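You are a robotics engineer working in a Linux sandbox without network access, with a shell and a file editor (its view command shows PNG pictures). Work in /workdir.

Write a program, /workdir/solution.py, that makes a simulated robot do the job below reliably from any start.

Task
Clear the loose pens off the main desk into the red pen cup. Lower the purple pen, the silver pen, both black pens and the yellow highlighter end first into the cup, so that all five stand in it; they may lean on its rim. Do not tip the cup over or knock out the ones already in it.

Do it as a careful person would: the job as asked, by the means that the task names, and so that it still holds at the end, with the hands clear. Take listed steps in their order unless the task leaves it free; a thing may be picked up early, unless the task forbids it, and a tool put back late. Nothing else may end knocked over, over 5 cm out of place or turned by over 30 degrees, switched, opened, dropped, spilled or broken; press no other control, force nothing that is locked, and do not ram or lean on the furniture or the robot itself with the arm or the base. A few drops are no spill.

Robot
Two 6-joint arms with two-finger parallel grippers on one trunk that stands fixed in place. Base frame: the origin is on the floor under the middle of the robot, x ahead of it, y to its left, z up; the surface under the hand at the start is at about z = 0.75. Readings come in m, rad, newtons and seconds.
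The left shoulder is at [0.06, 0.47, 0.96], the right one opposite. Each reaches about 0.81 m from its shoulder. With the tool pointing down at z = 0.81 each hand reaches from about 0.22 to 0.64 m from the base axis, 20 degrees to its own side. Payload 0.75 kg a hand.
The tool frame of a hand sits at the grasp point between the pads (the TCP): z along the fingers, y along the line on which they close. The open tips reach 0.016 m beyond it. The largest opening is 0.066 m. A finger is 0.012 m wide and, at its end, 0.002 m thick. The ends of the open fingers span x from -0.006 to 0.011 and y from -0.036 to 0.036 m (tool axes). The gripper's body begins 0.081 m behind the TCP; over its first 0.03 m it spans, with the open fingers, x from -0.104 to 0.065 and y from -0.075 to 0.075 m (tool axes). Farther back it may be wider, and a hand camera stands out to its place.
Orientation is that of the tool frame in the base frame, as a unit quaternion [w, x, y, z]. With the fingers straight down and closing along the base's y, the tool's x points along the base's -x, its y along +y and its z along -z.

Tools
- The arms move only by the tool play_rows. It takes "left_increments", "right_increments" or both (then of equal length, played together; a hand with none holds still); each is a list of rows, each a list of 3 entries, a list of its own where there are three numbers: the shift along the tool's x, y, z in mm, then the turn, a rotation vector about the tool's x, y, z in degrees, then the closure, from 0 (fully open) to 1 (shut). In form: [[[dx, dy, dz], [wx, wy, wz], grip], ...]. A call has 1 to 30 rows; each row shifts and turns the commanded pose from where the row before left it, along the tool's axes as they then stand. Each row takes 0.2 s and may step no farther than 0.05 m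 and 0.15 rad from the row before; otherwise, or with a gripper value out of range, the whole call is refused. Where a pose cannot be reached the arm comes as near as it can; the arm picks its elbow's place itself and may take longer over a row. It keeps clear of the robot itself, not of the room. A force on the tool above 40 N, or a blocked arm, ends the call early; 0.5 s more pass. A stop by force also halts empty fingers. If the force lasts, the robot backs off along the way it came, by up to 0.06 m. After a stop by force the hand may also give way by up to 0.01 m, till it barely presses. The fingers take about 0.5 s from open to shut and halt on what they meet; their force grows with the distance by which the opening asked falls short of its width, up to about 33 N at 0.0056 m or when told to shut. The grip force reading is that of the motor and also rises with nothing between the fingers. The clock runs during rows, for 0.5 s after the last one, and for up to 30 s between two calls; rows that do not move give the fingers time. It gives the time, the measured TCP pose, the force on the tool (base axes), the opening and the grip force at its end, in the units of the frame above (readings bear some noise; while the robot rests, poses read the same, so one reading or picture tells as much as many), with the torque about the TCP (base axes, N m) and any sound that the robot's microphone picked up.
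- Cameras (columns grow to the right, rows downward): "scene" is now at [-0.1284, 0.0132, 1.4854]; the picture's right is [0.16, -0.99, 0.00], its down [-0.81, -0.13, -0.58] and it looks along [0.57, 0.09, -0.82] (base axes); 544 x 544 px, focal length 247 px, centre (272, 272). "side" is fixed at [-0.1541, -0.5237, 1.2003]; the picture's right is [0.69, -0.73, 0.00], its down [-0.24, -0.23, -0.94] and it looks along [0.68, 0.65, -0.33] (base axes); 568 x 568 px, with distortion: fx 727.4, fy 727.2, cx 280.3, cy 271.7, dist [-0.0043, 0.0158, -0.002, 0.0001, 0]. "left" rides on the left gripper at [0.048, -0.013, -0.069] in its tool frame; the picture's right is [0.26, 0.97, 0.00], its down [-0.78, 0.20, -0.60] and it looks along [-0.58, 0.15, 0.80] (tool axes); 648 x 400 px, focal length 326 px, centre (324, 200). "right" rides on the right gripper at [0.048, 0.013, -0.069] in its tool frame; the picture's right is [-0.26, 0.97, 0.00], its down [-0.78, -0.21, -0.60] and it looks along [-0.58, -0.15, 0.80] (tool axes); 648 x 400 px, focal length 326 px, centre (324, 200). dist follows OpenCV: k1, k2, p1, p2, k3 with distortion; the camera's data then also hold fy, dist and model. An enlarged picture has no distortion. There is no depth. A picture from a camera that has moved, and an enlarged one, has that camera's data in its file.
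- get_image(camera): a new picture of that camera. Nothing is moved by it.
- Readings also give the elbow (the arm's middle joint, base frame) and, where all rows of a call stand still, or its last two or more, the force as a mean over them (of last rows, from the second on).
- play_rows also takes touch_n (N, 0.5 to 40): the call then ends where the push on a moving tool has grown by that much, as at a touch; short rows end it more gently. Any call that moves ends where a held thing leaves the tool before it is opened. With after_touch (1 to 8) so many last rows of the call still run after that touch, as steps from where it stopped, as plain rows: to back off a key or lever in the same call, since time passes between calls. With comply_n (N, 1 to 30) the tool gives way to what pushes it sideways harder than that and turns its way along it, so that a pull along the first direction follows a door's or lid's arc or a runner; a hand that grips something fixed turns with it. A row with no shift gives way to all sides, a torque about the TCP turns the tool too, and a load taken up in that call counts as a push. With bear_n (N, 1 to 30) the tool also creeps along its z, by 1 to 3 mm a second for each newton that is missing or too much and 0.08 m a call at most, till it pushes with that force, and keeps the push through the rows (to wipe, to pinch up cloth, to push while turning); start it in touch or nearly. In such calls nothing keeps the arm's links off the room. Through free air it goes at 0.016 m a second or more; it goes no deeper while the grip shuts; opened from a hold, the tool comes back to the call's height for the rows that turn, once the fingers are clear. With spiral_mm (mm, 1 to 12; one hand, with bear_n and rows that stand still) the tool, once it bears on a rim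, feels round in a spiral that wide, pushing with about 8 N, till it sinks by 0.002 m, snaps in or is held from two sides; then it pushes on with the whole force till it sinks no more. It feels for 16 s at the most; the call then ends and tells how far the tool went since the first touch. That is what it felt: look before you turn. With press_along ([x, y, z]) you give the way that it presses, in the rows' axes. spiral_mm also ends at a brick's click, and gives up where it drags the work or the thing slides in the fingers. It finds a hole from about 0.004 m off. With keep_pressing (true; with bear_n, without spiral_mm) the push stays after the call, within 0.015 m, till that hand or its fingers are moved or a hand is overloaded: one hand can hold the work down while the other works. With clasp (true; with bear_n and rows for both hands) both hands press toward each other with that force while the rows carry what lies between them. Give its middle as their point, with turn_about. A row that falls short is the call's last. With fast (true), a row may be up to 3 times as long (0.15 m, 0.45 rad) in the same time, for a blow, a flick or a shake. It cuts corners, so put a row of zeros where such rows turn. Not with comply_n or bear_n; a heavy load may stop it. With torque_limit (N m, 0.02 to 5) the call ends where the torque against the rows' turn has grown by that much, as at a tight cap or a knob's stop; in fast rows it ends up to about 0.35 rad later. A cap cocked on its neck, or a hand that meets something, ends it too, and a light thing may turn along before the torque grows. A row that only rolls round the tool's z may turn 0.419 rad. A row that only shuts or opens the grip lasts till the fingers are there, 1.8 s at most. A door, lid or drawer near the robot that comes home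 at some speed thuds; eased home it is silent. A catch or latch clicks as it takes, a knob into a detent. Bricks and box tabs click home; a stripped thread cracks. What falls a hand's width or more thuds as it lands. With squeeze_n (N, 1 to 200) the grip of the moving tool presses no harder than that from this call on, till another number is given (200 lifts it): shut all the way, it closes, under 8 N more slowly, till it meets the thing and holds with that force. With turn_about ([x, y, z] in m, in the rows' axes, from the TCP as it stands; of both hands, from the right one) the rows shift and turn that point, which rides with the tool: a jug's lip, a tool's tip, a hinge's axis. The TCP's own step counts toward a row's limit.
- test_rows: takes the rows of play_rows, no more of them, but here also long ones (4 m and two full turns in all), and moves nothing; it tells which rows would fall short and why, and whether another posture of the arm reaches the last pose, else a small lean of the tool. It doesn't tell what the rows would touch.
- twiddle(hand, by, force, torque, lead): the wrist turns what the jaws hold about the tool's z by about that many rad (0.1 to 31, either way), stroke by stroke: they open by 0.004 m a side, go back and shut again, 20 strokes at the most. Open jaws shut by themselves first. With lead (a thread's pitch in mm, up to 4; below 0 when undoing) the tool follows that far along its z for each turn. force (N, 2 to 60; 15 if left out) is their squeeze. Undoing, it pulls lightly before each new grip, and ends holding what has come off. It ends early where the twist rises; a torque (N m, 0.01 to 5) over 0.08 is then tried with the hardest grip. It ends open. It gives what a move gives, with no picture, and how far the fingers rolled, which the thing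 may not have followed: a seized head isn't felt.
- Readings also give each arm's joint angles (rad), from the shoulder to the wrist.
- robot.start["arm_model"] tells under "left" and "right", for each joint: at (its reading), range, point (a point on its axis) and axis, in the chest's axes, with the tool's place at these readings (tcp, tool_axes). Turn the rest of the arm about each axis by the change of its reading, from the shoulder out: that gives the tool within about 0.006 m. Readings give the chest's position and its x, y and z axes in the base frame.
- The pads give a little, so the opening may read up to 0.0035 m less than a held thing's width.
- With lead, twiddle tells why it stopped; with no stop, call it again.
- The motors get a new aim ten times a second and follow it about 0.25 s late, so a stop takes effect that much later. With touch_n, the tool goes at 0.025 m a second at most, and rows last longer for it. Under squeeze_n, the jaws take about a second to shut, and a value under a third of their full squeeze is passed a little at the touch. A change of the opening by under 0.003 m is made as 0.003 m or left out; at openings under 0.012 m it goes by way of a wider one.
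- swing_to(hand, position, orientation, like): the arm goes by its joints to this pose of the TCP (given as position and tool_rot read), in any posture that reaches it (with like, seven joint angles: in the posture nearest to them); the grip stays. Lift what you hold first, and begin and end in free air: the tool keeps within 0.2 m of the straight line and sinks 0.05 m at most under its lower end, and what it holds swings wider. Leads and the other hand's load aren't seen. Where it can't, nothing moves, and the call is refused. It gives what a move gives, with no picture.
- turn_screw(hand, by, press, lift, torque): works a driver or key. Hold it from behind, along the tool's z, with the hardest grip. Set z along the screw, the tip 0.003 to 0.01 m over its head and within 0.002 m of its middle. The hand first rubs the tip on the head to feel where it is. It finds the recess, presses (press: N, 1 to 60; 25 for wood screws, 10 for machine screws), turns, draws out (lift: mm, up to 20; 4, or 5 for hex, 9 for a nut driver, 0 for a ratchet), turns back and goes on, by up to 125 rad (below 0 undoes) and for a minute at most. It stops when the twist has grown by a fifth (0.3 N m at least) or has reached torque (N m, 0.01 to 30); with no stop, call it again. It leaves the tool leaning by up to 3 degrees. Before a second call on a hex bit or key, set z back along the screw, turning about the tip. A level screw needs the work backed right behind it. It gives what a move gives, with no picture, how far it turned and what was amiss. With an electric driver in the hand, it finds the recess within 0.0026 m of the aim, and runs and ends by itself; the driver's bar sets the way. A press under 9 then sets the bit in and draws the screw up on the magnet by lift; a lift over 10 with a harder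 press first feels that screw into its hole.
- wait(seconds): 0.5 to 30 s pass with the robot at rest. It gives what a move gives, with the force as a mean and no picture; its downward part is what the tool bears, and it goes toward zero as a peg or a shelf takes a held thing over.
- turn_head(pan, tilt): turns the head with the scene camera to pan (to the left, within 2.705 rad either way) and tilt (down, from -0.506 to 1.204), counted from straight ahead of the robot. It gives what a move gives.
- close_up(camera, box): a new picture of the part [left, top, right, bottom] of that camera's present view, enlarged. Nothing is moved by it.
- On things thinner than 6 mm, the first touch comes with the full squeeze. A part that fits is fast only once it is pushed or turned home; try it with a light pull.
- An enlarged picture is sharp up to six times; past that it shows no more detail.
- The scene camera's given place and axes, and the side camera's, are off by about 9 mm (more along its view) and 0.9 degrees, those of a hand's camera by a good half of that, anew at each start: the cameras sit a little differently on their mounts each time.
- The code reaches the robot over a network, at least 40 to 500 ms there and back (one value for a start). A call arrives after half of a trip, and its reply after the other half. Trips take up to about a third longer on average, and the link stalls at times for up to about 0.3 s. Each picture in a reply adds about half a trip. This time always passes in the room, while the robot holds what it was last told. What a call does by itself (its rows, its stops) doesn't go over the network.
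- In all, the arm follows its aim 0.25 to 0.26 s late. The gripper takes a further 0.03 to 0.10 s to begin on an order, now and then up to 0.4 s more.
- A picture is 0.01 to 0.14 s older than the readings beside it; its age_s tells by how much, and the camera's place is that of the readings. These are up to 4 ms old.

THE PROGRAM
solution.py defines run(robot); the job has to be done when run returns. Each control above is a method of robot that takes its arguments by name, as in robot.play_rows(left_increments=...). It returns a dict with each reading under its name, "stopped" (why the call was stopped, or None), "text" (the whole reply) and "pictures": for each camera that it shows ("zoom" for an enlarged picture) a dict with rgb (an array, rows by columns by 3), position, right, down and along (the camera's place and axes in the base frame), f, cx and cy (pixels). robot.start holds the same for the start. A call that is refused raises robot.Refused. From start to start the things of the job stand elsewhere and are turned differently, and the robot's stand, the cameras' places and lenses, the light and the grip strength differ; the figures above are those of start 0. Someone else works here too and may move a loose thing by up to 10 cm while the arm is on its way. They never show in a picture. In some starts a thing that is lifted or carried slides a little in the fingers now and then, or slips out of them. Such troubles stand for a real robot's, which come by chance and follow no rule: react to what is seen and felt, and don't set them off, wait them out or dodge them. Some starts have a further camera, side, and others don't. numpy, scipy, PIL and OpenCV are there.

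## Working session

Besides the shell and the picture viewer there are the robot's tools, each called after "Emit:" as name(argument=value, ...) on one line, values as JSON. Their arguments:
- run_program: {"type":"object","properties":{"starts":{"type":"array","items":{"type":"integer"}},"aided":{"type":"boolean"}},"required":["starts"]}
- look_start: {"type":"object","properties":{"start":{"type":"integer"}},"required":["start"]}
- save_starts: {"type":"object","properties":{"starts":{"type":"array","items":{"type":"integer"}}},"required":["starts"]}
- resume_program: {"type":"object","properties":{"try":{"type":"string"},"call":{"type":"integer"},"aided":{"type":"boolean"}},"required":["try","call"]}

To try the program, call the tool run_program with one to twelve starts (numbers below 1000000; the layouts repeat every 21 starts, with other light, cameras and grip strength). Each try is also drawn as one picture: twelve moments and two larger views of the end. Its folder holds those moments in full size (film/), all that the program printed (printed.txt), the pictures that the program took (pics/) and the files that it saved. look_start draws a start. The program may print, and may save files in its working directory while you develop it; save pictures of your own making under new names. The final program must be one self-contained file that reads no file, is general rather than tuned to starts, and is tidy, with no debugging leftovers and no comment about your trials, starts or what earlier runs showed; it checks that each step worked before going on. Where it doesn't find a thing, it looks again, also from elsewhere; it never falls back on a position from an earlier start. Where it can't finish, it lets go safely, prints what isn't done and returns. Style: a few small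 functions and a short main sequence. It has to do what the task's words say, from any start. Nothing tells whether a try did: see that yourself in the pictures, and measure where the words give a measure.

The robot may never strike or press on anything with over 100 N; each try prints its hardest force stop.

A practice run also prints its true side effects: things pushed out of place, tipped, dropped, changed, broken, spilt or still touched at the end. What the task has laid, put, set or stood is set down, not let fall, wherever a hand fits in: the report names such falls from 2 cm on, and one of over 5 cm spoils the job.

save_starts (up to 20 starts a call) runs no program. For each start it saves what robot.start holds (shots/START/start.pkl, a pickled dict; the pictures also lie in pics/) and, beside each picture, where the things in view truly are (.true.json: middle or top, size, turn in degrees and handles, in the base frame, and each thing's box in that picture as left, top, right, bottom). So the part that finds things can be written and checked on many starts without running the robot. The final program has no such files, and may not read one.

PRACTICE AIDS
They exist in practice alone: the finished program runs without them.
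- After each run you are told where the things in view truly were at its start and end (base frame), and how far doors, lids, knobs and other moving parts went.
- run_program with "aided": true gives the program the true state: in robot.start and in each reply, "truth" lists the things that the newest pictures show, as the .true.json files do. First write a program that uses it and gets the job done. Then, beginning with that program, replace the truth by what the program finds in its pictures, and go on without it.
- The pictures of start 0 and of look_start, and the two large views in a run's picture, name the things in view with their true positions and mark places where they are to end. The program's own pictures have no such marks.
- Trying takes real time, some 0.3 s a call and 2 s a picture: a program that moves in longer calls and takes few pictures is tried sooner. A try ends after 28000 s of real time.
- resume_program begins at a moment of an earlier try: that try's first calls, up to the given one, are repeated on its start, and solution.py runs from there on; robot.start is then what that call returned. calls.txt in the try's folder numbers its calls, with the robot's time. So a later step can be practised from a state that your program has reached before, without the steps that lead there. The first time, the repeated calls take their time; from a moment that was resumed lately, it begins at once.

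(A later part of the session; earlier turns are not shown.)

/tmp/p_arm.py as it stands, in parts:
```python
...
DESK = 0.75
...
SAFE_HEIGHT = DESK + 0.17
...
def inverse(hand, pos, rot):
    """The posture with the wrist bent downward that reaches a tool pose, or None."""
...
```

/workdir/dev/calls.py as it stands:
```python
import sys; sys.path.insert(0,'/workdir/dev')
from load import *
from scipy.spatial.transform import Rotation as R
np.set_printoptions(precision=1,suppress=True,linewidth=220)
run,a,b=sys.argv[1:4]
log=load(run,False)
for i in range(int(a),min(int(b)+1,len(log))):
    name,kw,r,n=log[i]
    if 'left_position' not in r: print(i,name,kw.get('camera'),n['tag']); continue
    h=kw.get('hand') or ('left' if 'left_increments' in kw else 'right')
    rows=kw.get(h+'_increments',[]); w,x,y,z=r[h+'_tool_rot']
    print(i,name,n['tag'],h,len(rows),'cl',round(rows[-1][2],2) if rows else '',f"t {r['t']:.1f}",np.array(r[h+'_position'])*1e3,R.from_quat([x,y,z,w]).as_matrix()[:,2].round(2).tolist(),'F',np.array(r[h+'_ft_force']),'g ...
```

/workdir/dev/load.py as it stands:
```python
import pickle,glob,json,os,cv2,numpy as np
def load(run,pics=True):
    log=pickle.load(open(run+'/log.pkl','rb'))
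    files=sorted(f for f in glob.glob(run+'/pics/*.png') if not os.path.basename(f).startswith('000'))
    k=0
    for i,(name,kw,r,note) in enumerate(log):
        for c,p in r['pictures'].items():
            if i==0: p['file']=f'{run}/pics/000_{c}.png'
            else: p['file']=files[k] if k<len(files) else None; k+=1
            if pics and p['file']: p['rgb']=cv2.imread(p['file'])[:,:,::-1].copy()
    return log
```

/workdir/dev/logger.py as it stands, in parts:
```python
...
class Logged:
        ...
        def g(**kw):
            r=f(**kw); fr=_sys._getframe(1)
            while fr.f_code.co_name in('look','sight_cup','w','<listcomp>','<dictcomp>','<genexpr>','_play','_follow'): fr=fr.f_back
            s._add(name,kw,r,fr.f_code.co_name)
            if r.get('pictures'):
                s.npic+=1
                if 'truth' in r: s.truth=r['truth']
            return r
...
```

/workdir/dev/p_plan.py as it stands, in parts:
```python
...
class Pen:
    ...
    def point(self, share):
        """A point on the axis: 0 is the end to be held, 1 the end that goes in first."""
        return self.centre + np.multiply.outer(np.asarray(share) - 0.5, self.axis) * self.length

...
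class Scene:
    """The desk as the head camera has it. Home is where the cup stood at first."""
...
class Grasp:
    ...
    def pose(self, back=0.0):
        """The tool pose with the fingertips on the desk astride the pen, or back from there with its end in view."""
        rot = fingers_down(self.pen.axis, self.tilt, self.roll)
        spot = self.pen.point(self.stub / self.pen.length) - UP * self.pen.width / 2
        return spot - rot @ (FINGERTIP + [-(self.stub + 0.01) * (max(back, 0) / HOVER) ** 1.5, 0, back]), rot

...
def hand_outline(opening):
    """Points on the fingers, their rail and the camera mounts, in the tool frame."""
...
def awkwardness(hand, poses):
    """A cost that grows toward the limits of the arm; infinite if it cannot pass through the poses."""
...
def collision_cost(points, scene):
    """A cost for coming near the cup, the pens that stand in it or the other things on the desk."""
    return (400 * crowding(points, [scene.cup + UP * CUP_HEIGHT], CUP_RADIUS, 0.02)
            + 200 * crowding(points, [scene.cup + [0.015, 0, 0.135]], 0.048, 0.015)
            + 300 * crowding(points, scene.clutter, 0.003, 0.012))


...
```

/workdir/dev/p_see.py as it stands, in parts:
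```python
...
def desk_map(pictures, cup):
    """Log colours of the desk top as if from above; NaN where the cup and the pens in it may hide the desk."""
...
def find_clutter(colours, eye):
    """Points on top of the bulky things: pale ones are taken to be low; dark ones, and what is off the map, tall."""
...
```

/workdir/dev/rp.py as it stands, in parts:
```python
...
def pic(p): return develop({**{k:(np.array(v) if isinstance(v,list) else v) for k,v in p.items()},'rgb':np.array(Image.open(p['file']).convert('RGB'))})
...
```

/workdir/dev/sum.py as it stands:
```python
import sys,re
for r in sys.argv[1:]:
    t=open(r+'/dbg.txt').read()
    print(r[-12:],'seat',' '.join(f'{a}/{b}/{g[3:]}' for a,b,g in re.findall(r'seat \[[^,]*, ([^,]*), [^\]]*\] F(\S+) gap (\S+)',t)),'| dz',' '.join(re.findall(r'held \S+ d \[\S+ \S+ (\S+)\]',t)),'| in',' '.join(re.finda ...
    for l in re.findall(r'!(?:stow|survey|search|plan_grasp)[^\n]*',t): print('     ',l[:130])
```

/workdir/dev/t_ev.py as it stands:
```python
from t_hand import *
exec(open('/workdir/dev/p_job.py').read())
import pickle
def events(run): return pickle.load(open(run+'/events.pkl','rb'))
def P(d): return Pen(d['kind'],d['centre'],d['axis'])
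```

Emit:
run_program(starts=[210,211,212,213,214,215,216,217,218,219,220,221])

```text
start 210: the program ran to its end; ended at 737 s after 344 calls; force stops 0; side effects: none; picture: runs/020_start210/film.png
truly, at the start (base frame, m): pen middle [0.49, 0.186, 0.755], turned -154.0 degrees; red pen cup top [0.543, 0.026, 0.753], turned 44.0 degrees; pen middle [0.45, 0.11, 0.755], turned 0.0 degrees; pen middle [0.478, -0.154, 0.755], turned -6.0 degrees; pen cup middle [0.543, 0.026, 0.795], turned 44.0 degrees; pen middle [0.435, -0.215, 0.755], turned 165.0 degrees; highlighter middle [0.392, -0.06, 0.757], turned 107.0 degrees
truly, at the end (base frame, m): pen middle [0.528, 0.027, 0.815], turned 133.0 degrees; red pen cup top [0.541, 0.024, 0.753], turned 42.0 degrees; pen middle [0.557, 0.017, 0.817], turned 107.0 degrees; pen middle [0.54, 0.05, 0.823], turned -83.0 degrees; pen cup middle [0.541, 0.024, 0.795], turned 42.0 degrees; pen middle [0.528, 0.043, 0.821], turned 88.0 degrees; highlighter middle [0.539, 0.036, 0.814], turned -83.0 degrees; cable tray box middle [0.465, 0.398, 0.771], turned -91.0 degrees; monitor arm elbow middle [0.758, -0.485, 1.02], turned to 0.0 degrees (shut -30.0, open 20.0); cat figure middle [0.69, 0.445, 0.797], turned -90.0 degrees; desk bowl middle [0.69, 0.455, 0.785], turned -90.0 degrees
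truly, parts that move: monitor arm elbow turns from -30 (shut) to 20 (open) degrees: 0 at the start, 0 to 0 on the way, 0 at the end; desk monitor turns from -25 (shut) to 25 (open) degrees: 0 at the start, 0 to 0 on the way, 0 at the end
yellow: stopped in row 6 (left hand): the held thing left the tool; the commanded pose is now the measured one
All five pens stand in the cup.

start 211: the program ran to its end; ended at 658 s after 359 calls; force stops 0; side effects: none; picture: runs/020_start211/film.png
truly, at the start (base frame, m): pen middle [0.436, 0.142, 0.755], turned -171.0 degrees; red pen cup top [0.528, 0.015, 0.753], turned 149.0 degrees; pen middle [0.501, 0.103, 0.755], turned 2.0 degrees; pen middle [0.451, -0.141, 0.755], turned 178.0 degrees; pen cup middle [0.528, 0.015, 0.795], turned 149.0 degrees; pen middle [0.424, -0.219, 0.755], turned -171.0 degrees; highlighter middle [0.409, -0.061, 0.757], turned 34.0 degrees; cable tray box middle [0.465, 0.398, 0.771], turned -91.0 degrees
truly, at the end (base frame, m): pen middle [0.557, 0.024, 0.817], turned -13.0 degrees; red pen cup top [0.543, 0.014, 0.753], turned 156.0 degrees; pen middle [0.563, 0.014, 0.819], turned 158.0 degrees; pen middle [0.541, 0.025, 0.814], turned 107.0 degrees; pen cup middle [0.543, 0.014, 0.795], turned 156.0 degrees; pen middle [0.524, 0.028, 0.82], turned 81.0 degrees; highlighter middle [0.535, 0.009, 0.814], turned -106.0 degrees; cable tray box middle [0.465, 0.398, 0.771], turned -91.0 degrees; monitor arm elbow middle [0.758, -0.485, 1.02], turned to 0.0 degrees (shut -30.0, open 20.0); cat figure middle [0.69, 0.445, 0.797], turned -90.0 degrees; desk bowl middle [0.69, 0.455, 0.785], turned -90.0 degrees
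truly, parts that move: monitor arm elbow turns from -30 (shut) to 20 (open) degrees: 0 at the start, 0 to 0 on the way, 0 at the end; desk monitor turns from -25 (shut) to 25 (open) degrees: 0 at the start, 0 to 0 on the way, 0 at the end
black: stopped in row 9 (right hand): the held thing left the tool; the commanded pose is now the measured one
black: stopped in row 6 (right hand): the held thing left the tool; the commanded pose is now the measured one
All five pens stand in the cup.

start 212: the program ran to its end; ended at 623 s after 347 calls; force stops 0; side effects: none; picture: runs/020_start212/film.png
truly, at the start (base frame, m): pen middle [0.642, 0.196, 0.755], turned -4.0 degrees; red pen cup top [0.544, 0.029, 0.753], turned -50.0 degrees; pen middle [0.476, 0.125, 0.755], turned 4.0 degrees; pen middle [0.615, -0.175, 0.755], turned -174.0 degrees; pen cup middle [0.544, 0.029, 0.795], turned -50.0 degrees; pen middle [0.603, -0.223, 0.755], turned -7.0 degrees; highlighter middle [0.57, -0.08, 0.757], turned -143.0 degrees; cable tray box middle [0.515, 0.398, 0.771], turned -91.0 degrees
truly, at the end (base frame, m): pen middle [0.562, 0.024, 0.824], turned -132.0 degrees; red pen cup top [0.536, 0.036, 0.753], turned -54.0 degrees; pen middle [0.549, 0.041, 0.815], turned 168.0 degrees; pen middle [0.514, 0.041, 0.821], turned 129.0 degrees; pen cup middle [0.536, 0.036, 0.795], turned -54.0 degrees; pen middle [0.527, 0.056, 0.819], turned -124.0 degrees; highlighter middle [0.529, 0.037, 0.81], turned 114.0 degrees; cable tray box middle [0.515, 0.398, 0.771], turned -91.0 degrees
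truly, parts that move: monitor arm elbow turns from -30 (shut) to 20 (open) degrees: 0 at the start, 0 to 0 on the way, 0 at the end; desk monitor turns from -25 (shut) to 25 (open) degrees: 0 at the start, 0 to 0 on the way, 0 at the end
black: stopped in row 6 (right hand): the held thing left the tool; the commanded pose is now the measured one
All five pens stand in the cup.

start 213: the program ran to its end; ended at 554 s after 309 calls; force stops 0; side effects: none; picture: runs/020_start213/film.png
truly, at the start (base frame, m): pen middle [0.487, 0.202, 0.755], turned 164.0 degrees; red pen cup top [0.466, 0.036, 0.753], turned -11.0 degrees; pen middle [0.481, 0.112, 0.755], turned -177.0 degrees; pen middle [0.478, -0.147, 0.755], turned 151.0 degrees; pen cup middle [0.466, 0.036, 0.795], turned -11.0 degrees; pen middle [0.475, -0.233, 0.755], turned -175.0 degrees; highlighter middle [0.48, -0.071, 0.757], turned -11.0 degrees; cable tray box middle [0.465, 0.398, 0.771], turned -91.0 degrees; monitor lead middle [0.715, -0.157, 0.782]
truly, at the end (base frame, m): pen middle [0.5, 0.033, 0.823], turned 4.0 degrees; red pen cup top [0.474, 0.036, 0.753], turned -8.0 degrees; pen middle [0.485, 0.044, 0.815], turned -1.0 degrees; pen middle [0.466, 0.052, 0.817], turned 64.0 degrees; pen cup middle [0.474, 0.036, 0.795], turned -8.0 degrees; pen middle [0.489, 0.018, 0.819], turned 13.0 degrees; highlighter middle [0.468, 0.034, 0.809], turned -40.0 degrees; cable tray box middle [0.465, 0.398, 0.771], turned -91.0 degrees; monitor arm elbow middle [0.758, -0.485, 1.02], turned to 0.0 degrees (shut -30.0, open 20.0); cat figure middle [0.69, 0.445, 0.797], turned -90.0 degrees; desk bowl middle [0.69, 0.455, 0.785], turned -90.0 degrees
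truly, parts that move: monitor arm elbow turns from -30 (shut) to 20 (open) degrees: 0 at the start, 0 to 0 on the way, 0 at the end; desk monitor turns from -25 (shut) to 25 (open) degrees: 0 at the start, 0 to 0 on the way, 0 at the end
All five pens stand in the cup.

start 214: the program ran to its end; ended at 698 s after 343 calls; force stops 0; side effects: highlighter on the floor; picture: runs/020_start214/film.png
truly, at the start (base frame, m): pen middle [0.518, 0.114, 0.755], turned 108.0 degrees; red pen cup top [0.446, -0.021, 0.753], turned -150.0 degrees; pen middle [0.411, 0.078, 0.755], turned -154.0 degrees; pen middle [0.424, -0.195, 0.755], turned -9.0 degrees; pen cup middle [0.446, -0.021, 0.795], turned -150.0 degrees; pen middle [0.395, -0.258, 0.755], turned -161.0 degrees; highlighter middle [0.382, -0.123, 0.757], turned 21.0 degrees; cable tray box middle [0.415, 0.348, 0.771], turned -91.0 degrees; monitor lead middle [0.665, -0.207, 0.782]
truly, at the end (base frame, m): pen middle [0.455, -0.006, 0.816], turned 109.0 degrees; red pen cup top [0.446, -0.021, 0.753], turned -150.0 degrees; pen middle [0.457, -0.036, 0.817], turned 1.0 degrees; pen middle [0.465, -0.026, 0.817], turned -139.0 degrees; pen cup middle [0.446, -0.021, 0.795], turned -150.0 degrees; pen middle [0.458, -0.018, 0.82], turned 37.0 degrees; highlighter middle [0.102, -0.312, 0.014], turned 134.0 degrees; cable tray box middle [0.415, 0.348, 0.771], turned -91.0 degrees; cat figure middle [0.64, 0.395, 0.797], turned -90.0 degrees; desk bowl middle [0.64, 0.405, 0.785], turned -90.0 degrees; monitor arm elbow middle [0.708, -0.535, 1.02], turned to 0.0 degrees (shut -30.0, open 20.0); monitor lead middle [0.665, -0.207, 0.782]; desk monitor middle [0.817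, -0.368, 1.023], turned to 0.0 degrees (shut -25.0, open 25.0)
truly, parts that move: monitor arm elbow turns from -30 (shut) to 20 (open) degrees: 0 at the start, 0 to 0 on the way, 0 at the end; desk monitor turns from -25 (shut) to 25 (open) degrees: 0 at the start, 0 to 0 on the way, 0 at the end
yellow: stopped in row 11 (right hand): the held thing left the tool; the commanded pose is now the measured one
yellow: it is not in sight
yellow: it is not in sight
yellow: it is not in sight
yellow: it is not in sight
yellow: it is not in sight
Not lowered into the cup: yellow

start 215: the program ran to its end; ended at 532 s after 297 calls; force stops 0; side effects: none; picture: runs/020_start215/film.png
truly, at the start (base frame, m): pen middle [0.434, 0.141, 0.755], turned 9.0 degrees; red pen cup top [0.53, -0.002, 0.753], turned 179.0 degrees; pen middle [0.411, 0.061, 0.755], turned 3.0 degrees; pen middle [0.428, -0.237, 0.755], turned 7.0 degrees; pen cup middle [0.53, -0.002, 0.795], turned 179.0 degrees; pen middle [0.41, -0.27, 0.755], turned 0.0 degrees; highlighter middle [0.447, -0.14, 0.757], turned 89.0 degrees; cable tray box middle [0.415, 0.348, 0.771], turned -91.0 degrees
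truly, at the end (base frame, m): pen middle [0.55, 0.002, 0.816], turned -116.0 degrees; red pen cup top [0.535, -0.003, 0.753], turned 179.0 degrees; pen middle [0.548, -0.017, 0.817], turned -174.0 degrees; pen middle [0.538, 0.013, 0.816], turned -56.0 degrees; pen cup middle [0.535, -0.003, 0.795], turned 179.0 degrees; pen middle [0.519, 0.011, 0.82], turned -75.0 degrees; highlighter middle [0.532, 0.002, 0.814], turned -65.0 degrees; cable tray box middle [0.415, 0.348, 0.771], turned -91.0 degrees; cat figure middle [0.64, 0.395, 0.797], turned -90.0 degrees; desk bowl middle [0.64, 0.405, 0.785], turned -90.0 degrees; monitor arm elbow middle [0.708, -0.535, 1.02], turned to 0.0 degrees (shut -30.0, open 20.0); monitor lead middle [0.665, -0.207, 0.782]; desk monitor middle [0.817, -0.369, 1.023], turned to 0.0 degrees (shut -25.0, open 25.0)
truly, parts that move: monitor arm elbow turns from -30 (shut) to 20 (open) degrees: 0 at the start, 0 to 0 on the way, 0 at the end; desk monitor turns from -25 (shut) to 25 (open) degrees: 0 at the start, 0 to 0 on the way, 0 at the end
All five pens stand in the cup.

start 216: the program ran to its end; ended at 500 s after 295 calls; force stops 0; side effects: none; picture: runs/020_start216/film.png
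truly, at the start (base frame, m): pen middle [0.548, 0.132, 0.755], turned 156.0 degrees; red pen cup top [0.552, -0.032, 0.753], turned 71.0 degrees; pen middle [0.464, 0.056, 0.755], turned 15.0 degrees; pen middle [0.443, -0.18, 0.755], turned -160.0 degrees; pen cup middle [0.552, -0.032, 0.795], turned 71.0 degrees; pen middle [0.422, -0.278, 0.755], turned 144.0 degrees; highlighter middle [0.45, -0.12, 0.757], turned 0.0 degrees
truly, at the end (base frame, m): pen middle [0.582, -0.043, 0.823], turned -10.0 degrees; red pen cup top [0.557, -0.042, 0.753], turned 71.0 degrees; pen middle [0.572, -0.061, 0.82], turned -171.0 degrees; pen middle [0.566, -0.046, 0.818], turned 25.0 degrees; pen cup middle [0.557, -0.042, 0.795], turned 71.0 degrees; pen middle [0.567, -0.032, 0.815], turned 80.0 degrees; highlighter middle [0.554, -0.026, 0.812], turned -108.0 degrees; cable tray box middle [0.465, 0.348, 0.771], turned -91.0 degrees; cat figure middle [0.69, 0.395, 0.797], turned -90.0 degrees; desk bowl middle [0.69, 0.405, 0.785], turned -90.0 degrees; monitor arm elbow middle [0.758, -0.535, 1.02], turned to 0.0 degrees (shut -30.0, open 20.0); monitor lead middle [0.715, -0.207, 0.782]
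truly, parts that move: monitor arm elbow turns from -30 (shut) to 20 (open) degrees: 0 at the start, 0 to 0 on the way, 0 at the end; desk monitor turns from -25 (shut) to 25 (open) degrees: 0 at the start, 0 to 0 on the way, 0 at the end
All five pens stand in the cup.

start 217: the program ran to its end; ended at 634 s after 327 calls; force stops 0; side effects: none; picture: runs/020_start217/film.png
truly, at the start (base frame, m): pen middle [0.401, 0.139, 0.755], turned 173.0 degrees; red pen cup top [0.412, -0.024, 0.753], turned -74.0 degrees; pen middle [0.462, 0.104, 0.755], turned 2.0 degrees; pen middle [0.519, -0.167, 0.755], turned -116.0 degrees; pen cup middle [0.412, -0.024, 0.795], turned -74.0 degrees; pen middle [0.419, -0.315, 0.755], turned 101.0 degrees; highlighter middle [0.392, -0.137, 0.757], turned 44.0 degrees; cable tray box middle [0.415, 0.348, 0.771], turned -91.0 degrees
truly, at the end (base frame, m): pen middle [0.439, -0.017, 0.823], turned -2.0 degrees; red pen cup top [0.415, -0.022, 0.753], turned -76.0 degrees; pen middle [0.43, -0.024, 0.815], turned 135.0 degrees; pen middle [0.419, -0.009, 0.815], turned 38.0 degrees; pen cup middle [0.415, -0.022, 0.795], turned -76.0 degrees; pen middle [0.414, -0.002, 0.818], turned 37.0 degrees; highlighter middle [0.417, -0.027, 0.813], turned -146.0 degrees; cable tray box middle [0.415, 0.348, 0.771], turned -91.0 degrees; cat figure middle [0.64, 0.395, 0.797], turned -90.0 degrees; desk bowl middle [0.64, 0.405, 0.785], turned -90.0 degrees; monitor arm elbow middle [0.708, -0.535, 1.02], turned to 0.0 degrees (shut -30.0, open 20.0); monitor lead middle [0.665, -0.207, 0.782]; desk monitor middle [0.817, -0.368, 1.023], turned to 0.0 degrees (shut -25.0, open 25.0)
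truly, parts that move: monitor arm elbow turns from -30 (shut) to 20 (open) degrees: 0 at the start, 0 to 0 on the way, 0 at the end; desk monitor turns from -25 (shut) to 25 (open) degrees: 0 at the start, 0 to 0 on the way, 0 at the end
purple: the pen is not where it was
All five pens stand in the cup.

start 218: the program ran to its end; ended at 656 s after 336 calls; force stops 0; side effects: none; picture: runs/020_start218/film.png
truly, at the start (base frame, m): pen middle [0.568, 0.177, 0.755], turned 7.0 degrees; red pen cup top [0.496, 0.038, 0.753], turned 48.0 degrees; pen middle [0.409, 0.095, 0.755], turned -86.0 degrees; pen middle [0.4, -0.124, 0.755], turned -78.0 degrees; pen cup middle [0.496, 0.038, 0.795], turned 48.0 degrees; pen middle [0.568, -0.191, 0.755], turned -11.0 degrees; highlighter middle [0.503, -0.065, 0.757], turned 25.0 degrees; cable tray box middle [0.465, 0.398, 0.771], turned -91.0 degrees
truly, at the end (base frame, m): pen middle [0.532, 0.028, 0.82], turned 103.0 degrees; red pen cup top [0.51, 0.033, 0.753], turned 39.0 degrees; pen middle [0.505, 0.011, 0.819], turned 135.0 degrees; pen middle [0.511, 0.018, 0.816], turned 136.0 degrees; pen cup middle [0.51, 0.033, 0.795], turned 39.0 degrees; pen middle [0.501, 0.04, 0.815], turned -40.0 degrees; highlighter middle [0.51, 0.053, 0.814], turned -66.0 degrees; cable tray box middle [0.465, 0.398, 0.771], turned -91.0 degrees; monitor arm elbow middle [0.758, -0.485, 1.02], turned to 0.0 degrees (shut -30.0, open 20.0); cat figure middle [0.69, 0.445, 0.797], turned -90.0 degrees; desk bowl middle [0.69, 0.455, 0.785], turned -90.0 degrees
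truly, parts that move: monitor arm elbow turns from -30 (shut) to 20 (open) degrees: 0 at the start, 0 to 0 on the way, 0 at the end; desk monitor turns from -25 (shut) to 25 (open) degrees: 0 at the start, 0 to 0 on the way, 0 at the end
black: stopped in row 6 (right hand): the held thing left the tool; the commanded pose is now the measured one
All five pens stand in the cup.

start 219: the program ran to its end; ended at 522 s after 303 calls; force stops 0; side effects: none; picture: runs/020_start219/film.png
truly, at the start (base frame, m): pen middle [0.551, 0.173, 0.755], turned 165.0 degrees; red pen cup top [0.487, 0.025, 0.753], turned -20.0 degrees; pen middle [0.422, 0.1, 0.755], turned -172.0 degrees; pen middle [0.425, -0.154, 0.755], turned 5.0 degrees; pen cup middle [0.487, 0.025, 0.795], turned -20.0 degrees; pen middle [0.482, -0.212, 0.755], turned -18.0 degrees; highlighter middle [0.472, -0.093, 0.757], turned -152.0 degrees
truly, at the end (base frame, m): pen middle [0.517, 0.013, 0.818], turned 34.0 degrees; red pen cup top [0.498, 0.022, 0.753], turned -18.0 degrees; pen middle [0.507, 0.037, 0.817], turned 9.0 degrees; pen middle [0.514, 0.024, 0.822], turned -112.0 degrees; pen cup middle [0.498, 0.022, 0.795], turned -18.0 degrees; pen middle [0.492, 0.038, 0.816], turned -118.0 degrees; highlighter middle [0.498, 0.026, 0.813], turned 77.0 degrees; cable tray box middle [0.465, 0.398, 0.771], turned -91.0 degrees; monitor arm elbow middle [0.758, -0.485, 1.02], turned to 0.0 degrees (shut -30.0, open 20.0); cat figure middle [0.69, 0.445, 0.797], turned -90.0 degrees; desk bowl middle [0.69, 0.455, 0.785], turned -90.0 degrees
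truly, parts that move: monitor arm elbow turns from -30 (shut) to 20 (open) degrees: 0 at the start, 0 to 0 on the way, 0 at the end; desk monitor turns from -25 (shut) to 25 (open) degrees: 0 at the start, 0 to 0 on the way, 0 at the end
All five pens stand in the cup.

start 220: the program ran to its end; ended at 551 s after 291 calls; force stops 0; side effects: none; picture: runs/020_start220/film.png
truly, at the start (base frame, m): pen middle [0.556, 0.133, 0.755], turned 138.0 degrees; red pen cup top [0.483, -0.017, 0.753], turned -40.0 degrees; pen middle [0.393, 0.003, 0.755], turned -98.0 degrees; pen middle [0.46, -0.2, 0.755], turned 0.0 degrees; pen cup middle [0.483, -0.017, 0.795], turned -40.0 degrees; pen middle [0.444, -0.268, 0.755], turned 8.0 degrees; highlighter middle [0.449, -0.169, 0.757], turned 5.0 degrees; cable tray box middle [0.465, 0.348, 0.771], turned -91.0 degrees
truly, at the end (base frame, m): pen middle [0.507, -0.005, 0.818], turned -19.0 degrees; red pen cup top [0.49, -0.018, 0.753], turned -37.0 degrees; pen middle [0.511, -0.017, 0.819], turned 141.0 degrees; pen middle [0.508, -0.039, 0.823], turned -159.0 degrees; pen cup middle [0.49, -0.018, 0.795], turned -37.0 degrees; pen middle [0.488, 0.0, 0.819], turned -75.0 degrees; highlighter middle [0.494, -0.017, 0.81], turned -119.0 degrees; cable tray box middle [0.465, 0.348, 0.771], turned -91.0 degrees; cat figure middle [0.69, 0.395, 0.797], turned -90.0 degrees; desk bowl middle [0.69, 0.405, 0.785], turned -90.0 degrees; monitor arm elbow middle [0.758, -0.535, 1.02], turned to 0.0 degrees (shut -30.0, open 20.0); monitor lead middle [0.715, -0.207, 0.782]
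truly, parts that move: monitor arm elbow turns from -30 (shut) to 20 (open) degrees: 0 at the start, 0 to 0 on the way, 0 at the end; desk monitor turns from -25 (shut) to 25 (open) degrees: 0 at the start, 0 to 0 on the way, 0 at the end
All five pens stand in the cup.

start 221: the program ran to its end; ended at 541 s after 317 calls; force stops 0; side effects: none; picture: runs/020_start221/film.png
truly, at the start (base frame, m): pen middle [0.541, 0.111, 0.755], turned 62.0 degrees; red pen cup top [0.434, -0.019, 0.753], turned -158.0 degrees; pen middle [0.382, 0.065, 0.755], turned -2.0 degrees; pen middle [0.4, -0.226, 0.755], turned 14.0 degrees; pen cup middle [0.434, -0.019, 0.795], turned -158.0 degrees; pen middle [0.41, -0.27, 0.755], turned 0.0 degrees; highlighter middle [0.494, -0.132, 0.757], turned -41.0 degrees; monitor lead middle [0.665, -0.207, 0.782]; cable tray box middle [0.415, 0.348, 0.771], turned -91.0 degrees
truly, at the end (base frame, m): pen middle [0.452, -0.034, 0.821], turned 15.0 degrees; red pen cup top [0.438, -0.015, 0.753], turned -159.0 degrees; pen middle [0.457, -0.008, 0.818], turned 145.0 degrees; pen middle [0.445, 0.002, 0.819], turned -138.0 degrees; pen cup middle [0.438, -0.015, 0.795], turned -159.0 degrees; pen middle [0.435, 0.004, 0.817], turned -136.0 degrees; highlighter middle [0.436, -0.013, 0.811], turned 41.0 degrees; cable tray box middle [0.415, 0.348, 0.771], turned -91.0 degrees; cat figure middle [0.64, 0.395, 0.797], turned -90.0 degrees; desk bowl middle [0.64, 0.405, 0.785], turned -90.0 degrees; monitor arm elbow middle [0.708, -0.535, 1.02], turned to 0.0 degrees (shut -30.0, open 20.0); monitor lead middle [0.665, -0.207, 0.782]; desk monitor middle [0.817, -0.368, 1.023], turned to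 0.0 degrees (shut -25.0, open 25.0)
truly, parts that move: monitor arm elbow turns from -30 (shut) to 20 (open) degrees: 0 at the start, 0 to 0 on the way, 0 at the end; desk monitor turns from -25 (shut) to 25 (open) degrees: 0 at the start, 0 to 0 on the way, 0 at the end
All five pens stand in the cup.
```

```bash
cd /workdir && python3 dev/sum.py runs/020_* | cut -c1-260; echo; tail -n 32 runs/020_start214/dbg.txt | cut -c1-330; cat runs/020_start214/printed.txt
```

```text
020_start210 seat 0.2/8/091 -0.7/10/091 -0.4/7/091 -0.5/10/091 0.4/9/14 -0.3/11/14 | dz -4 -9 -2 -4 1 -2 -2 | in 10 67 -3 112 -3 -4 -3 | drop 0 0 0 0 0 | cup ['[542, 18]', '[540, 16]']
      !stow call 283 pic 62: stopped in row 6 (left hand): the held thing left the tool; the commanded pose is now the measured one
020_start211 seat -0.4/8/09 -0.4/7/09 0.0/8/09 -0.1/10/09 -0.2/11/09 -0.3/15/09 -0.6/11/14 | dz -5 -7 -5 -6 -9 | in -2 -8 -5 -9 -12 | drop 0 0 0 0 0 | cup ['[520, 20]', '[534, 19]']
      !stow call 152 pic 34: stopped in row 9 (right hand): the held thing left the tool; the commanded pose is now the measured one
      !stow call 239 pic 56: stopped in row 6 (right hand): the held thing left the tool; the commanded pose is now the measured one
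020_start212 seat 0.0/6/09 -0.4/8/09 -0.2/9/09 -0.2/10/09 0.3/6/09 0.1/9/139 | dz -13 -12 0 -2 -6 | in -1 -0 -4 -2 -3 | drop 0 0 0 0 0 | cup ['[561, 17]', '[553, 24]']
      !stow call 219 pic 53: stopped in row 6 (right hand): the held thing left the tool; the commanded pose is now the measured one
020_start213 seat -0.2/9/09 -0.1/10/09 -0.4/5/09 -0.2/9/09 -0.3/8/139 | dz 0 -12 2 0 0 -6 | in -1 9 3 115 -5 -2 | drop 0 0 0 0 0 | cup ['[466, 33]', '[473, 32]']
020_start214 seat -1.4/8/09 -1.3/8/09 -0.2/10/09 -1.3/9/09 -0.3/11/14 | dz 33 -21 -8 -1 2 | in 10 -5 -1 5 | drop 0 0 0 0 | cup ['[431, -18]', '[431, -18]']
      !stow call 281 pic 71: stopped in row 11 (right hand): the held thing left the tool; the commanded pose is now the measured one
      !search call 295 pic 79: it is not in sight
      !search call 307 pic 87: it is not in sight
      !search call 319 pic 95: it is not in sight
      !search call 331 pic 103: it is not in sight
      !search call 343 pic 111: it is not in sight
020_start215 seat 0.2/6/091 -0.1/7/091 -0.4/7/091 -0.2/14/091 0.0/10/141 | dz 4 2 2 2 -3 -1 | in 1 -1 133 3 -2 -2 | drop 0 0 0 0 0 | cup ['[541, -13]', '[546, -14]']
020_start216 seat -0.2/8/09 -0.2/6/09 -0.1/11/09 -0.4/10/09 -0.6/6/14 | dz -2 -4 1 2 3 | in 1 -5 13 -5 -0 | drop 0 0 0 0 0 | cup ['[557, -28]', '[563, -38]']
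020_start217 seat -1.2/9/091 -0.7/10/091 -0.1/11/091 -0.2/9/091 -0.4/11/14 | dz 1 -4 -1 -2 0 0 -5 | in 2 -3 2 136 133 2 -4 | drop 0 0 0 0 0 | cup ['[425, -29]', '[428, -27]']
      !stow call 22 pic 10: the pen is not where it was
020_start218 seat -0.5/5/091 -0.3/10/091 -0.6/9/091 -0.2/6/091 -0.6/10/091 -0.5/10/14 | dz -7 -8 -8 -2 -7 -1 | in 2 -2 1 -0 77 28 | drop 0 0 0 0 0 | cup ['[511, 45]', '[525, 40]']
      !stow call 212 pic 52: stopped in row 6 (right hand): the held thing left the tool; the commanded pose is now the measured one
020_start219 seat -0.1/9/09 0.0/10/09 -0.2/7/09 -0.4/11/09 -0.7/9/139 | dz -4 5 2 -2 -2 -4 | in 2 3 -4 -2 1 | drop 0 0 0 0 0 | cup ['[490, 18]', '[501, 15]']
020_start220 seat 0.0/6/09 -0.2/11/09 -0.5/10/09 -0.2/10/09 -0.1/4/14 | dz -5 -7 -5 -8 -4 | in 1 -4 -4 -7 -3 | drop 0 0 0 0 0 | cup ['[485, -14]', '[492, -15]']
020_start221 seat -1.1/5/079 -0.3/11/094 -0.5/15/094 -0.3/11/09 -1.4/8/13 | dz -3 1 -2 -1 0 0 0 -3 | in 7 3 -1 134 132 -0 3 | drop 0 0 0 0 0 | cup ['[441, -5]', '[444, -1]']

   offset [16, -6, 0] p22
 |p24 0.85[-8, 5] -3d |p25 0.93[-1, 2] 2d |p26 0.78[0, -1] 2d |down 0 [2, -1, 1] F-4 |p27 0.77[4, 1] -2d |seat [0.2, -1.3, -1.3] F8 gap 0.009
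   lift [77, 0]   p28 held 0.92 d [-8, -9, -8] tip [10, 52, 154] axis [-0.2   0.   -0.98] 
 |down -5 [0, -2, -4] F-4 |released 
SURVEY t 236 cup [431, -18] ybb
PLAN black right stub 25 tilt 30 roll 0 at [ 0.337 -0.179] az -8 cost 3.9 call 129
   offset [25, -7, 0] p36
 |p38 0.72[-6, 9] 6d |p39 0.76[-6, 2] -0d |p40 0.77[0, 0] -0d |down 1 [1, 1, 1] F-9 |p41 0.77[-3, -1] -0d |seat [0.1, -0.2, -0.1] F10 gap 0.009
   lift [100, 0]   p42 held 0.92 d [0, 3, -1] tip [19, -73, 156] axis [-0.14 -0.14 -0.98] 
 |down -1 [2, 1, 0] F-7 |released 
SURVEY t 344 cup [431, -18] yb
PLAN black right stub 25 tilt 30 roll -7 at [ 0.311 -0.273] az 20 cost 5.8 call 187
   offset [25, -5, 0] p50
 |p52 0.71[-6, 9] 3d |p53 0.80[-9, 3] -0d |p54 0.77[-2, 0] 1d |down 0 [-1, 3, 1] F-4 |p55 0.81[-2, 0] -0d |seat [0.2, -1.3, -1.3] F9 gap 0.009
   lift [128, 0]   p56 held 0.91 d [2, 0, 2] tip [20, -74, 160] axis [-0.15 -0.16 -0.98] 
 |down 5 [1, 4, 6] F-3 |released 
SURVEY t 445 cup [431, -18] y
PLAN yellow right stub 19 tilt 38 roll 0 at [ 0.311 -0.139] az 20 cost 4.0 call 243
   offset [24, -3, 0] p64
 |p66 0.54[-8, 13] 7d |p67 0.48[-9, 2] -0d |p68 0.49[-1, 0] -0d |down 2 [2, 2, 2] F-4 |p69 0.32[-8, 0] -0d |p70 0.49[6, 1] -0d |down 0 [2, 2, 0] F-3 |p71 0.32[-6, -1] -0d |seat [0.3, -0.3, -0.3] F11 gap 0.014
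   lift [0, 0]   sound: ['heard: thud, thud']
  !stow call 281 pic 71: stopped in row 11 (right hand): the held thing left the tool; the commanded pose is now the measured one
SURVEY t 521 cup [431, -18] 
  !search call 295 pic 79: it is not in sight
SURVEY t 553 cup [431, -18] 
  !search call 307 pic 87: it is not in sight
SURVEY t 589 cup [431, -18] 
  !search call 319 pic 95: it is not in sight
SURVEY t 626 cup [431, -18] 
  !search call 331 pic 103: it is not in sight
SURVEY t 662 cup [431, -18] 
  !search call 343 pic 111: it is not in sight
yellow: stopped in row 11 (right hand): the held thing left the tool; the commanded pose is now the measured one
yellow: it is not in sight
yellow: it is not in sight
yellow: it is not in sight
yellow: it is not in sight
yellow: it is not in sight
Not lowered into the cup: yellow
```

View /workdir/runs/020_start214/film.png

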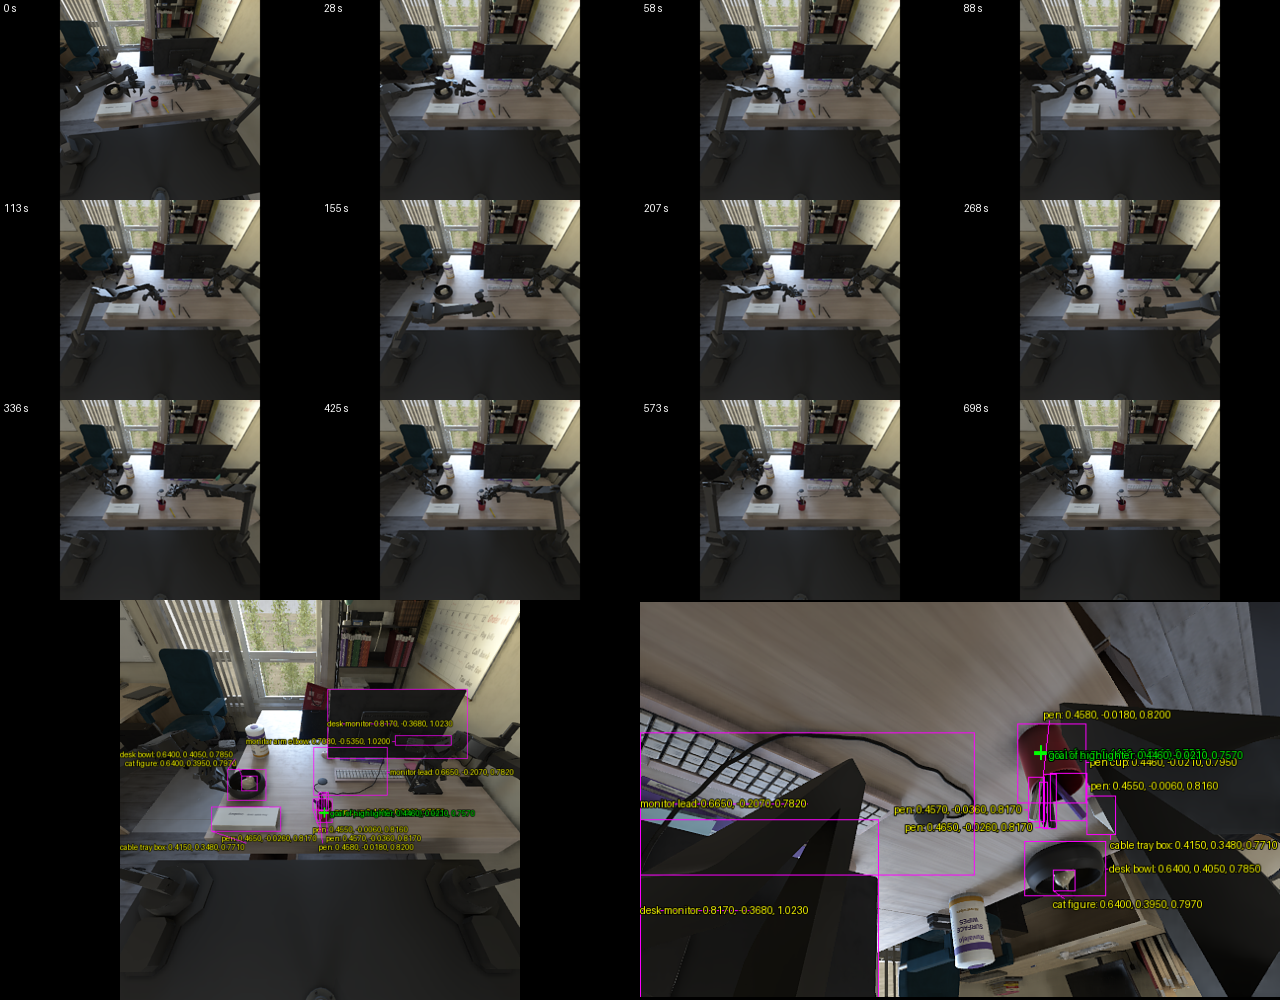

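```bash
cd /workdir/dev && cat rp.py; cat t_plan.py; python3 calls.py ../runs/020_start214 272 283 2>&1 | cut -c1-220
```

```text
"""Replay helpers on logged runs."""
from t_ev import *
import glob,types
from PIL import Image
def pic(p): return develop({**{k:(np.array(v) if isinstance(v,list) else v) for k,v in p.items()},'rgb':np.array(Image.open(p['file']).convert('RGB'))})
def maps(run):
    log=load(run,False); seen=set()
    for name,a,b,args,err,r in events(run):
        if name=='survey' and r:
            t=[l[2]['t'] for l in log[:b] if 't' in l[2]][-1]
            if t in seen: continue
            seen.add(t); yield b,r,desk_map([pic(log[i][2]['pictures']['zoom']) for i in(b-2,b-1)],r['cup']),log[b-1][2].get('truth')
def show(c): return np.nan_to_num(np.exp(c)-12).clip(0,255).astype(np.uint8)[::-1,::-1,::-1].copy()
def grey(e): return np.repeat(np.uint8(np.nan_to_num(np.float32(e))*255)[::-1,::-1,None],3,2)
def hand_views(run):
    log=load(run,False); arms={h:types.SimpleNamespace(hand=h,mount_votes=0.0) for h in SIDE}; ev={a-1:(args,err,r) for name,a,b,args,err,r in events(run) if name=='trace_lying'}; k=-1
    for i,(name,kw,r,n) in enumerate(log):
        if 'left_position' in r:
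            for h,a in arms.items():
                w,x,y,z=r[h+'_tool_rot']; a.pos=np.array(r[h+'_position']); a.rot=Rotation.from_quat([x,y,z,w]).as_matrix(); a.gap=r[h+'_finger_gap']
        if i: k+=len(r['pictures'])
        if name=='get_image' and kw['camera'] in SIDE:
            h=kw['camera']; yield k,n['tag'],align_to_fingers(pic(r['pictures'][h]),arms[h]),arms[h],ev.get(i)
from t_ev import *
M=pickle.load(open('/tmp/maps.pkl','rb')); from layouts import things
for s in map(int,sys.argv[1:]):
    tag,c,K=M[s]
    t=time.time(); c=np.float32(c); pens=find_pens(c,ORDER); K=[Pen(*k) for k in K]; T=things(s)
    off=K[0].centre-kinds(T)[0][1]['centre']; cup=np.array([t['centre'] for t in T if t['name']=='pen cup'][0])+off; cup[2]=DESK
    sc=Scene(cup,pens,find_clutter(c,np.array([-0.128,0.013,1.485])),None); out=[]
    for kind in ORDER:
        g=plan_grasp(kind,sc,[]); pos,rot=g.pose(); held=g.held(); ci,R=plan_insertion(g.hand,held,sc,np.array([0.015,0,0])); d=R@held.axis
        out.append(f"{g.hand[0]} s{g.stub*1e3:.0f} t{np.degrees(g.tilt):.0f} r{np.degrees(g.roll):.0f} c{grasp_cost(g,sc):.0f}+{ci:.0f} a{abs(np.degrees(bearing(R[:,2]))):.0f} l{-np.degrees(d[0]):.0f},{-np.degrees(d[1]):.0f}")
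        sc.pens=[p for p in sc.pens if np.any(p.centre!=g.pen.centre)]
    print(s,cup[:2].round(2),' | '.join(out),f'{time.time()-t:.0f}s')
272 play_rows descend right 4 cl 0.55 t 499.5 [ 329.7 -133.8  769.8] [0.55, 0.27, -0.79] F [-4.3 -6.5  6.6] gap 0.0295 0.0 [1.05, 0.49, 2.2, -1.88, 0.37, 2.39] 
273 play_rows descend right 4 cl 0.55 t 501.0 [ 330.2 -132.7  767.8] [0.55, 0.28, -0.79] F [ -7.  -11.1  13. ] gap 0.0297 0.3 [1.06, 0.5, 2.2, -1.92, 0.38, 2.43] 
274 play_rows descend right 4 cl 0.55 t 502.6 [ 331.3 -131.3  767.6] [0.56, 0.28, -0.78] F [-11.9 -13.6  22.9] gap 0.0302 2.1 [1.06, 0.5, 2.2, -1.95, 0.38, 2.46] 
275 play_rows descend right 4 cl 0.55 t 504.1 [ 331.7 -130.5  767.8] [0.56, 0.28, -0.78] F [-2.6  0.  -3.2] gap 0.0295 0.1 [1.05, 0.5, 2.2, -1.96, 0.38, 2.46] 
276 get_image right pick
277 play_rows grip right 3 cl 0.73 t 506.0 [ 331.9 -130.3  768.1] [0.56, 0.29, -0.78] F [ 1.1  1.3 -4.5] gap 0.0175 0.1 [1.05, 0.5, 2.2, -1.96, 0.38, 2.46] 
278 play_rows move right 4 cl 0.73 t 507.6 [ 332.8 -130.5  767.5] [0.57, 0.29, -0.77] F [ -8.  -10.   10.7] gap 0.0175 0.0 [1.06, 0.51, 2.2, -1.96, 0.39, 2.47] 
279 play_rows grip right 3 cl 1.0 t 509.1 [ 333.4 -129.5  767.5] [0.56, 0.29, -0.77] F [-3.9 -5.4 10.3] gap 0.014 31.3 [1.05, 0.51, 2.2, -1.98, 0.39, 2.49] 
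280 play_rows move right 12 cl 1.0 t 512.4 [ 334.7 -128.4  936.3] [0.57, 0.29, -0.77] F [0.3 1.4 0. ] gap 0.0 21.5 [1.05, 0.06, 2.1, -0.79, 0.52, 1.19] stopped in row 11 (right hand): the held thing left the tool
281 play_rows grip right 3 cl 0.55 t 514.0 [ 334.7 -128.4  936.2] [0.57, 0.29, -0.77] F [0.7 1.  1.8] gap 0.03 0.0 [1.05, 0.06, 2.1, -0.79, 0.52, 1.19] 
282 play_rows grip right 3 cl 0.0 t 515.5 [ 334.7 -127.3  935.8] [0.57, 0.3, -0.77] F [0.6 4.5 1.1] gap 0.066 0.1 [1.05, 0.06, 2.1, -0.79, 0.51, 1.19] 
283 play_rows swing right 24 cl 0.0 t 521.1 [ 378.1 -339.  1039.4] [0.13, 0.29, -0.95] F [ 0.5  0.6 -9.4] gap 0.066 0.1 [0.24, -0.18, 1.88, 0.26, 1.25, -0.97] 
```

```bash
cd /workdir/dev && cat t_ev.py | head -40; cat > t_lift.py <<'EOF'
from rp import *
def scene_at(run,log,E,j):
    sv=[e for e in E[:j] if e[0]=='survey' and e[5]][-1]; b=sv[2]; cup=sv[5]['cup']
    c=desk_map([pic(log[i][2]['pictures']['zoom']) for i in(b-2,b-1)],cup)
    eye=np.array(log[b-3][2]['pictures']['zoom']['position'])
    return Scene(cup,cup,[P(p) for p in sv[5]['pens']],find_clutter(c,eye),None)
def G(g): return Grasp(g['hand'],P(g['pen']),g['stub'],g['tilt'],g['roll'])
if __name__=='__main__':
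    run=sys.argv[1]; log=load(run,False); E=events(run)
    j=[j for j,e in enumerate(E) if e[0]=='plan_lift'][int(sys.argv[2])]; args=E[j][3]; scene=scene_at(run,log,E,j); arm=types.SimpleNamespace(**args[0]); grasp=G(args[1])
    pos, rot = grasp.pose()
    load_ = np.vstack([pos + hand_outline(grasp.pen.width) @ rot.T, grasp.pen.point(np.linspace(0, 1, 15))])
    wanted = np.clip(scene.cup[0] + 0.03 - pos[0], 0, 0.15); print(wanted,arm.pos,arm.joints)
    for share, aside in product((1, 0.7, 0.4, 0), (0, 0.04, -0.04, 0.08, -0.08)):
        shift = np.array([share * wanted, aside, SAFE_HEIGHT - DESK])
        points = np.vstack([load_ + shift * part for part in np.linspace(0.1, 1, 10)])
        print(share,aside,'awk %.1f col %.1f short %.1f'%(awkwardness(arm.hand, [(arm.pos, arm.rot), (arm.pos + shift, arm.rot)]),collision_cost(points, scene),25 * (1 - share) * wanted + 8 * abs(aside)),np.round(inverse(arm.hand,arm.pos+shift,arm.rot),2))
EOF
python3 t_lift.py ../runs/020_start214 -1
```

```text
from t_hand import *
exec(open('/workdir/dev/p_job.py').read())
import pickle
def events(run): return pickle.load(open(run+'/events.pkl','rb'))
def P(d): return Pen(d['kind'],d['centre'],d['axis'])
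0.135737650514975 [ 0.333 -0.13   0.767] [ 1.054  0.506  2.196 -1.981  0.389  2.487]
1 0 awk inf col 0.0 short 0.0 [ 0.76  0.29  1.76 -0.42  0.46  0.61]
1 0.04 awk inf col 0.0 short 0.3 [ 0.83  0.37  1.63 -0.45  0.53  0.68]
1 -0.04 awk inf col 0.0 short 0.3 [ 0.69  0.21  1.87 -0.35  0.4   0.5 ]
1 0.08 awk inf col 7.6 short 0.6 [ 0.89  0.47  1.47 -0.46  0.61  0.72]
1 -0.08 awk inf col 0.0 short 0.6 [ 0.6   0.15  1.97 -0.24  0.35  0.33]
0.7 0 awk inf col 0.0 short 1.0 [ 0.84  0.21  1.88 -0.54  0.45  0.79]
0.7 0.04 awk inf col 0.0 short 1.3 [ 0.9   0.3   1.75 -0.56  0.52  0.84]
0.7 -0.04 awk inf col 0.0 short 1.3 [ 0.76  0.13  2.   -0.49  0.39  0.69]
0.7 0.08 awk inf col 19.8 short 1.7 [ 0.96  0.39  1.6  -0.55  0.6   0.87]
0.7 -0.08 awk inf col 0.0 short 1.7 [ 0.67  0.05  2.1  -0.39  0.34  0.53]
0.4 0 awk inf col 0.0 short 2.0 [ 0.92  0.13  1.99 -0.65  0.47  0.96]
0.4 0.04 awk 0.5 col 1.9 short 2.4 [ 0.98  0.23  1.85 -0.65  0.53  1.  ]
0.4 -0.04 awk inf col 0.0 short 2.4 [ 0.85  0.05  2.11 -0.62  0.41  0.89]
0.4 0.08 awk 0.5 col 27.0 short 2.7 [ 1.04  0.33  1.7  -0.64  0.6   1.01]
0.4 -0.08 awk inf col 0.0 short 2.7 [ 0.76 -0.04  2.21 -0.55  0.35  0.75]
0 0 awk 0.5 col 0.0 short 3.4 [ 1.05  0.05  2.1  -0.78  0.52  1.18]
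0 0.04 awk 0.5 col 1.5 short 3.7 [ 1.11  0.15  1.97 -0.76  0.58  1.2 ]
0 -0.04 awk 0.5 col 0.0 short 3.7 [ 0.99 -0.05  2.23 -0.77  0.46  1.13]
0 0.08 awk 0.5 col 28.5 short 4.0 [ 1.15  0.25  1.82 -0.73  0.64  1.19]
0 -0.08 awk 0.5 col 0.0 short 4.0 [ 0.9  -0.15  2.34 -0.73  0.41  1.03]
```

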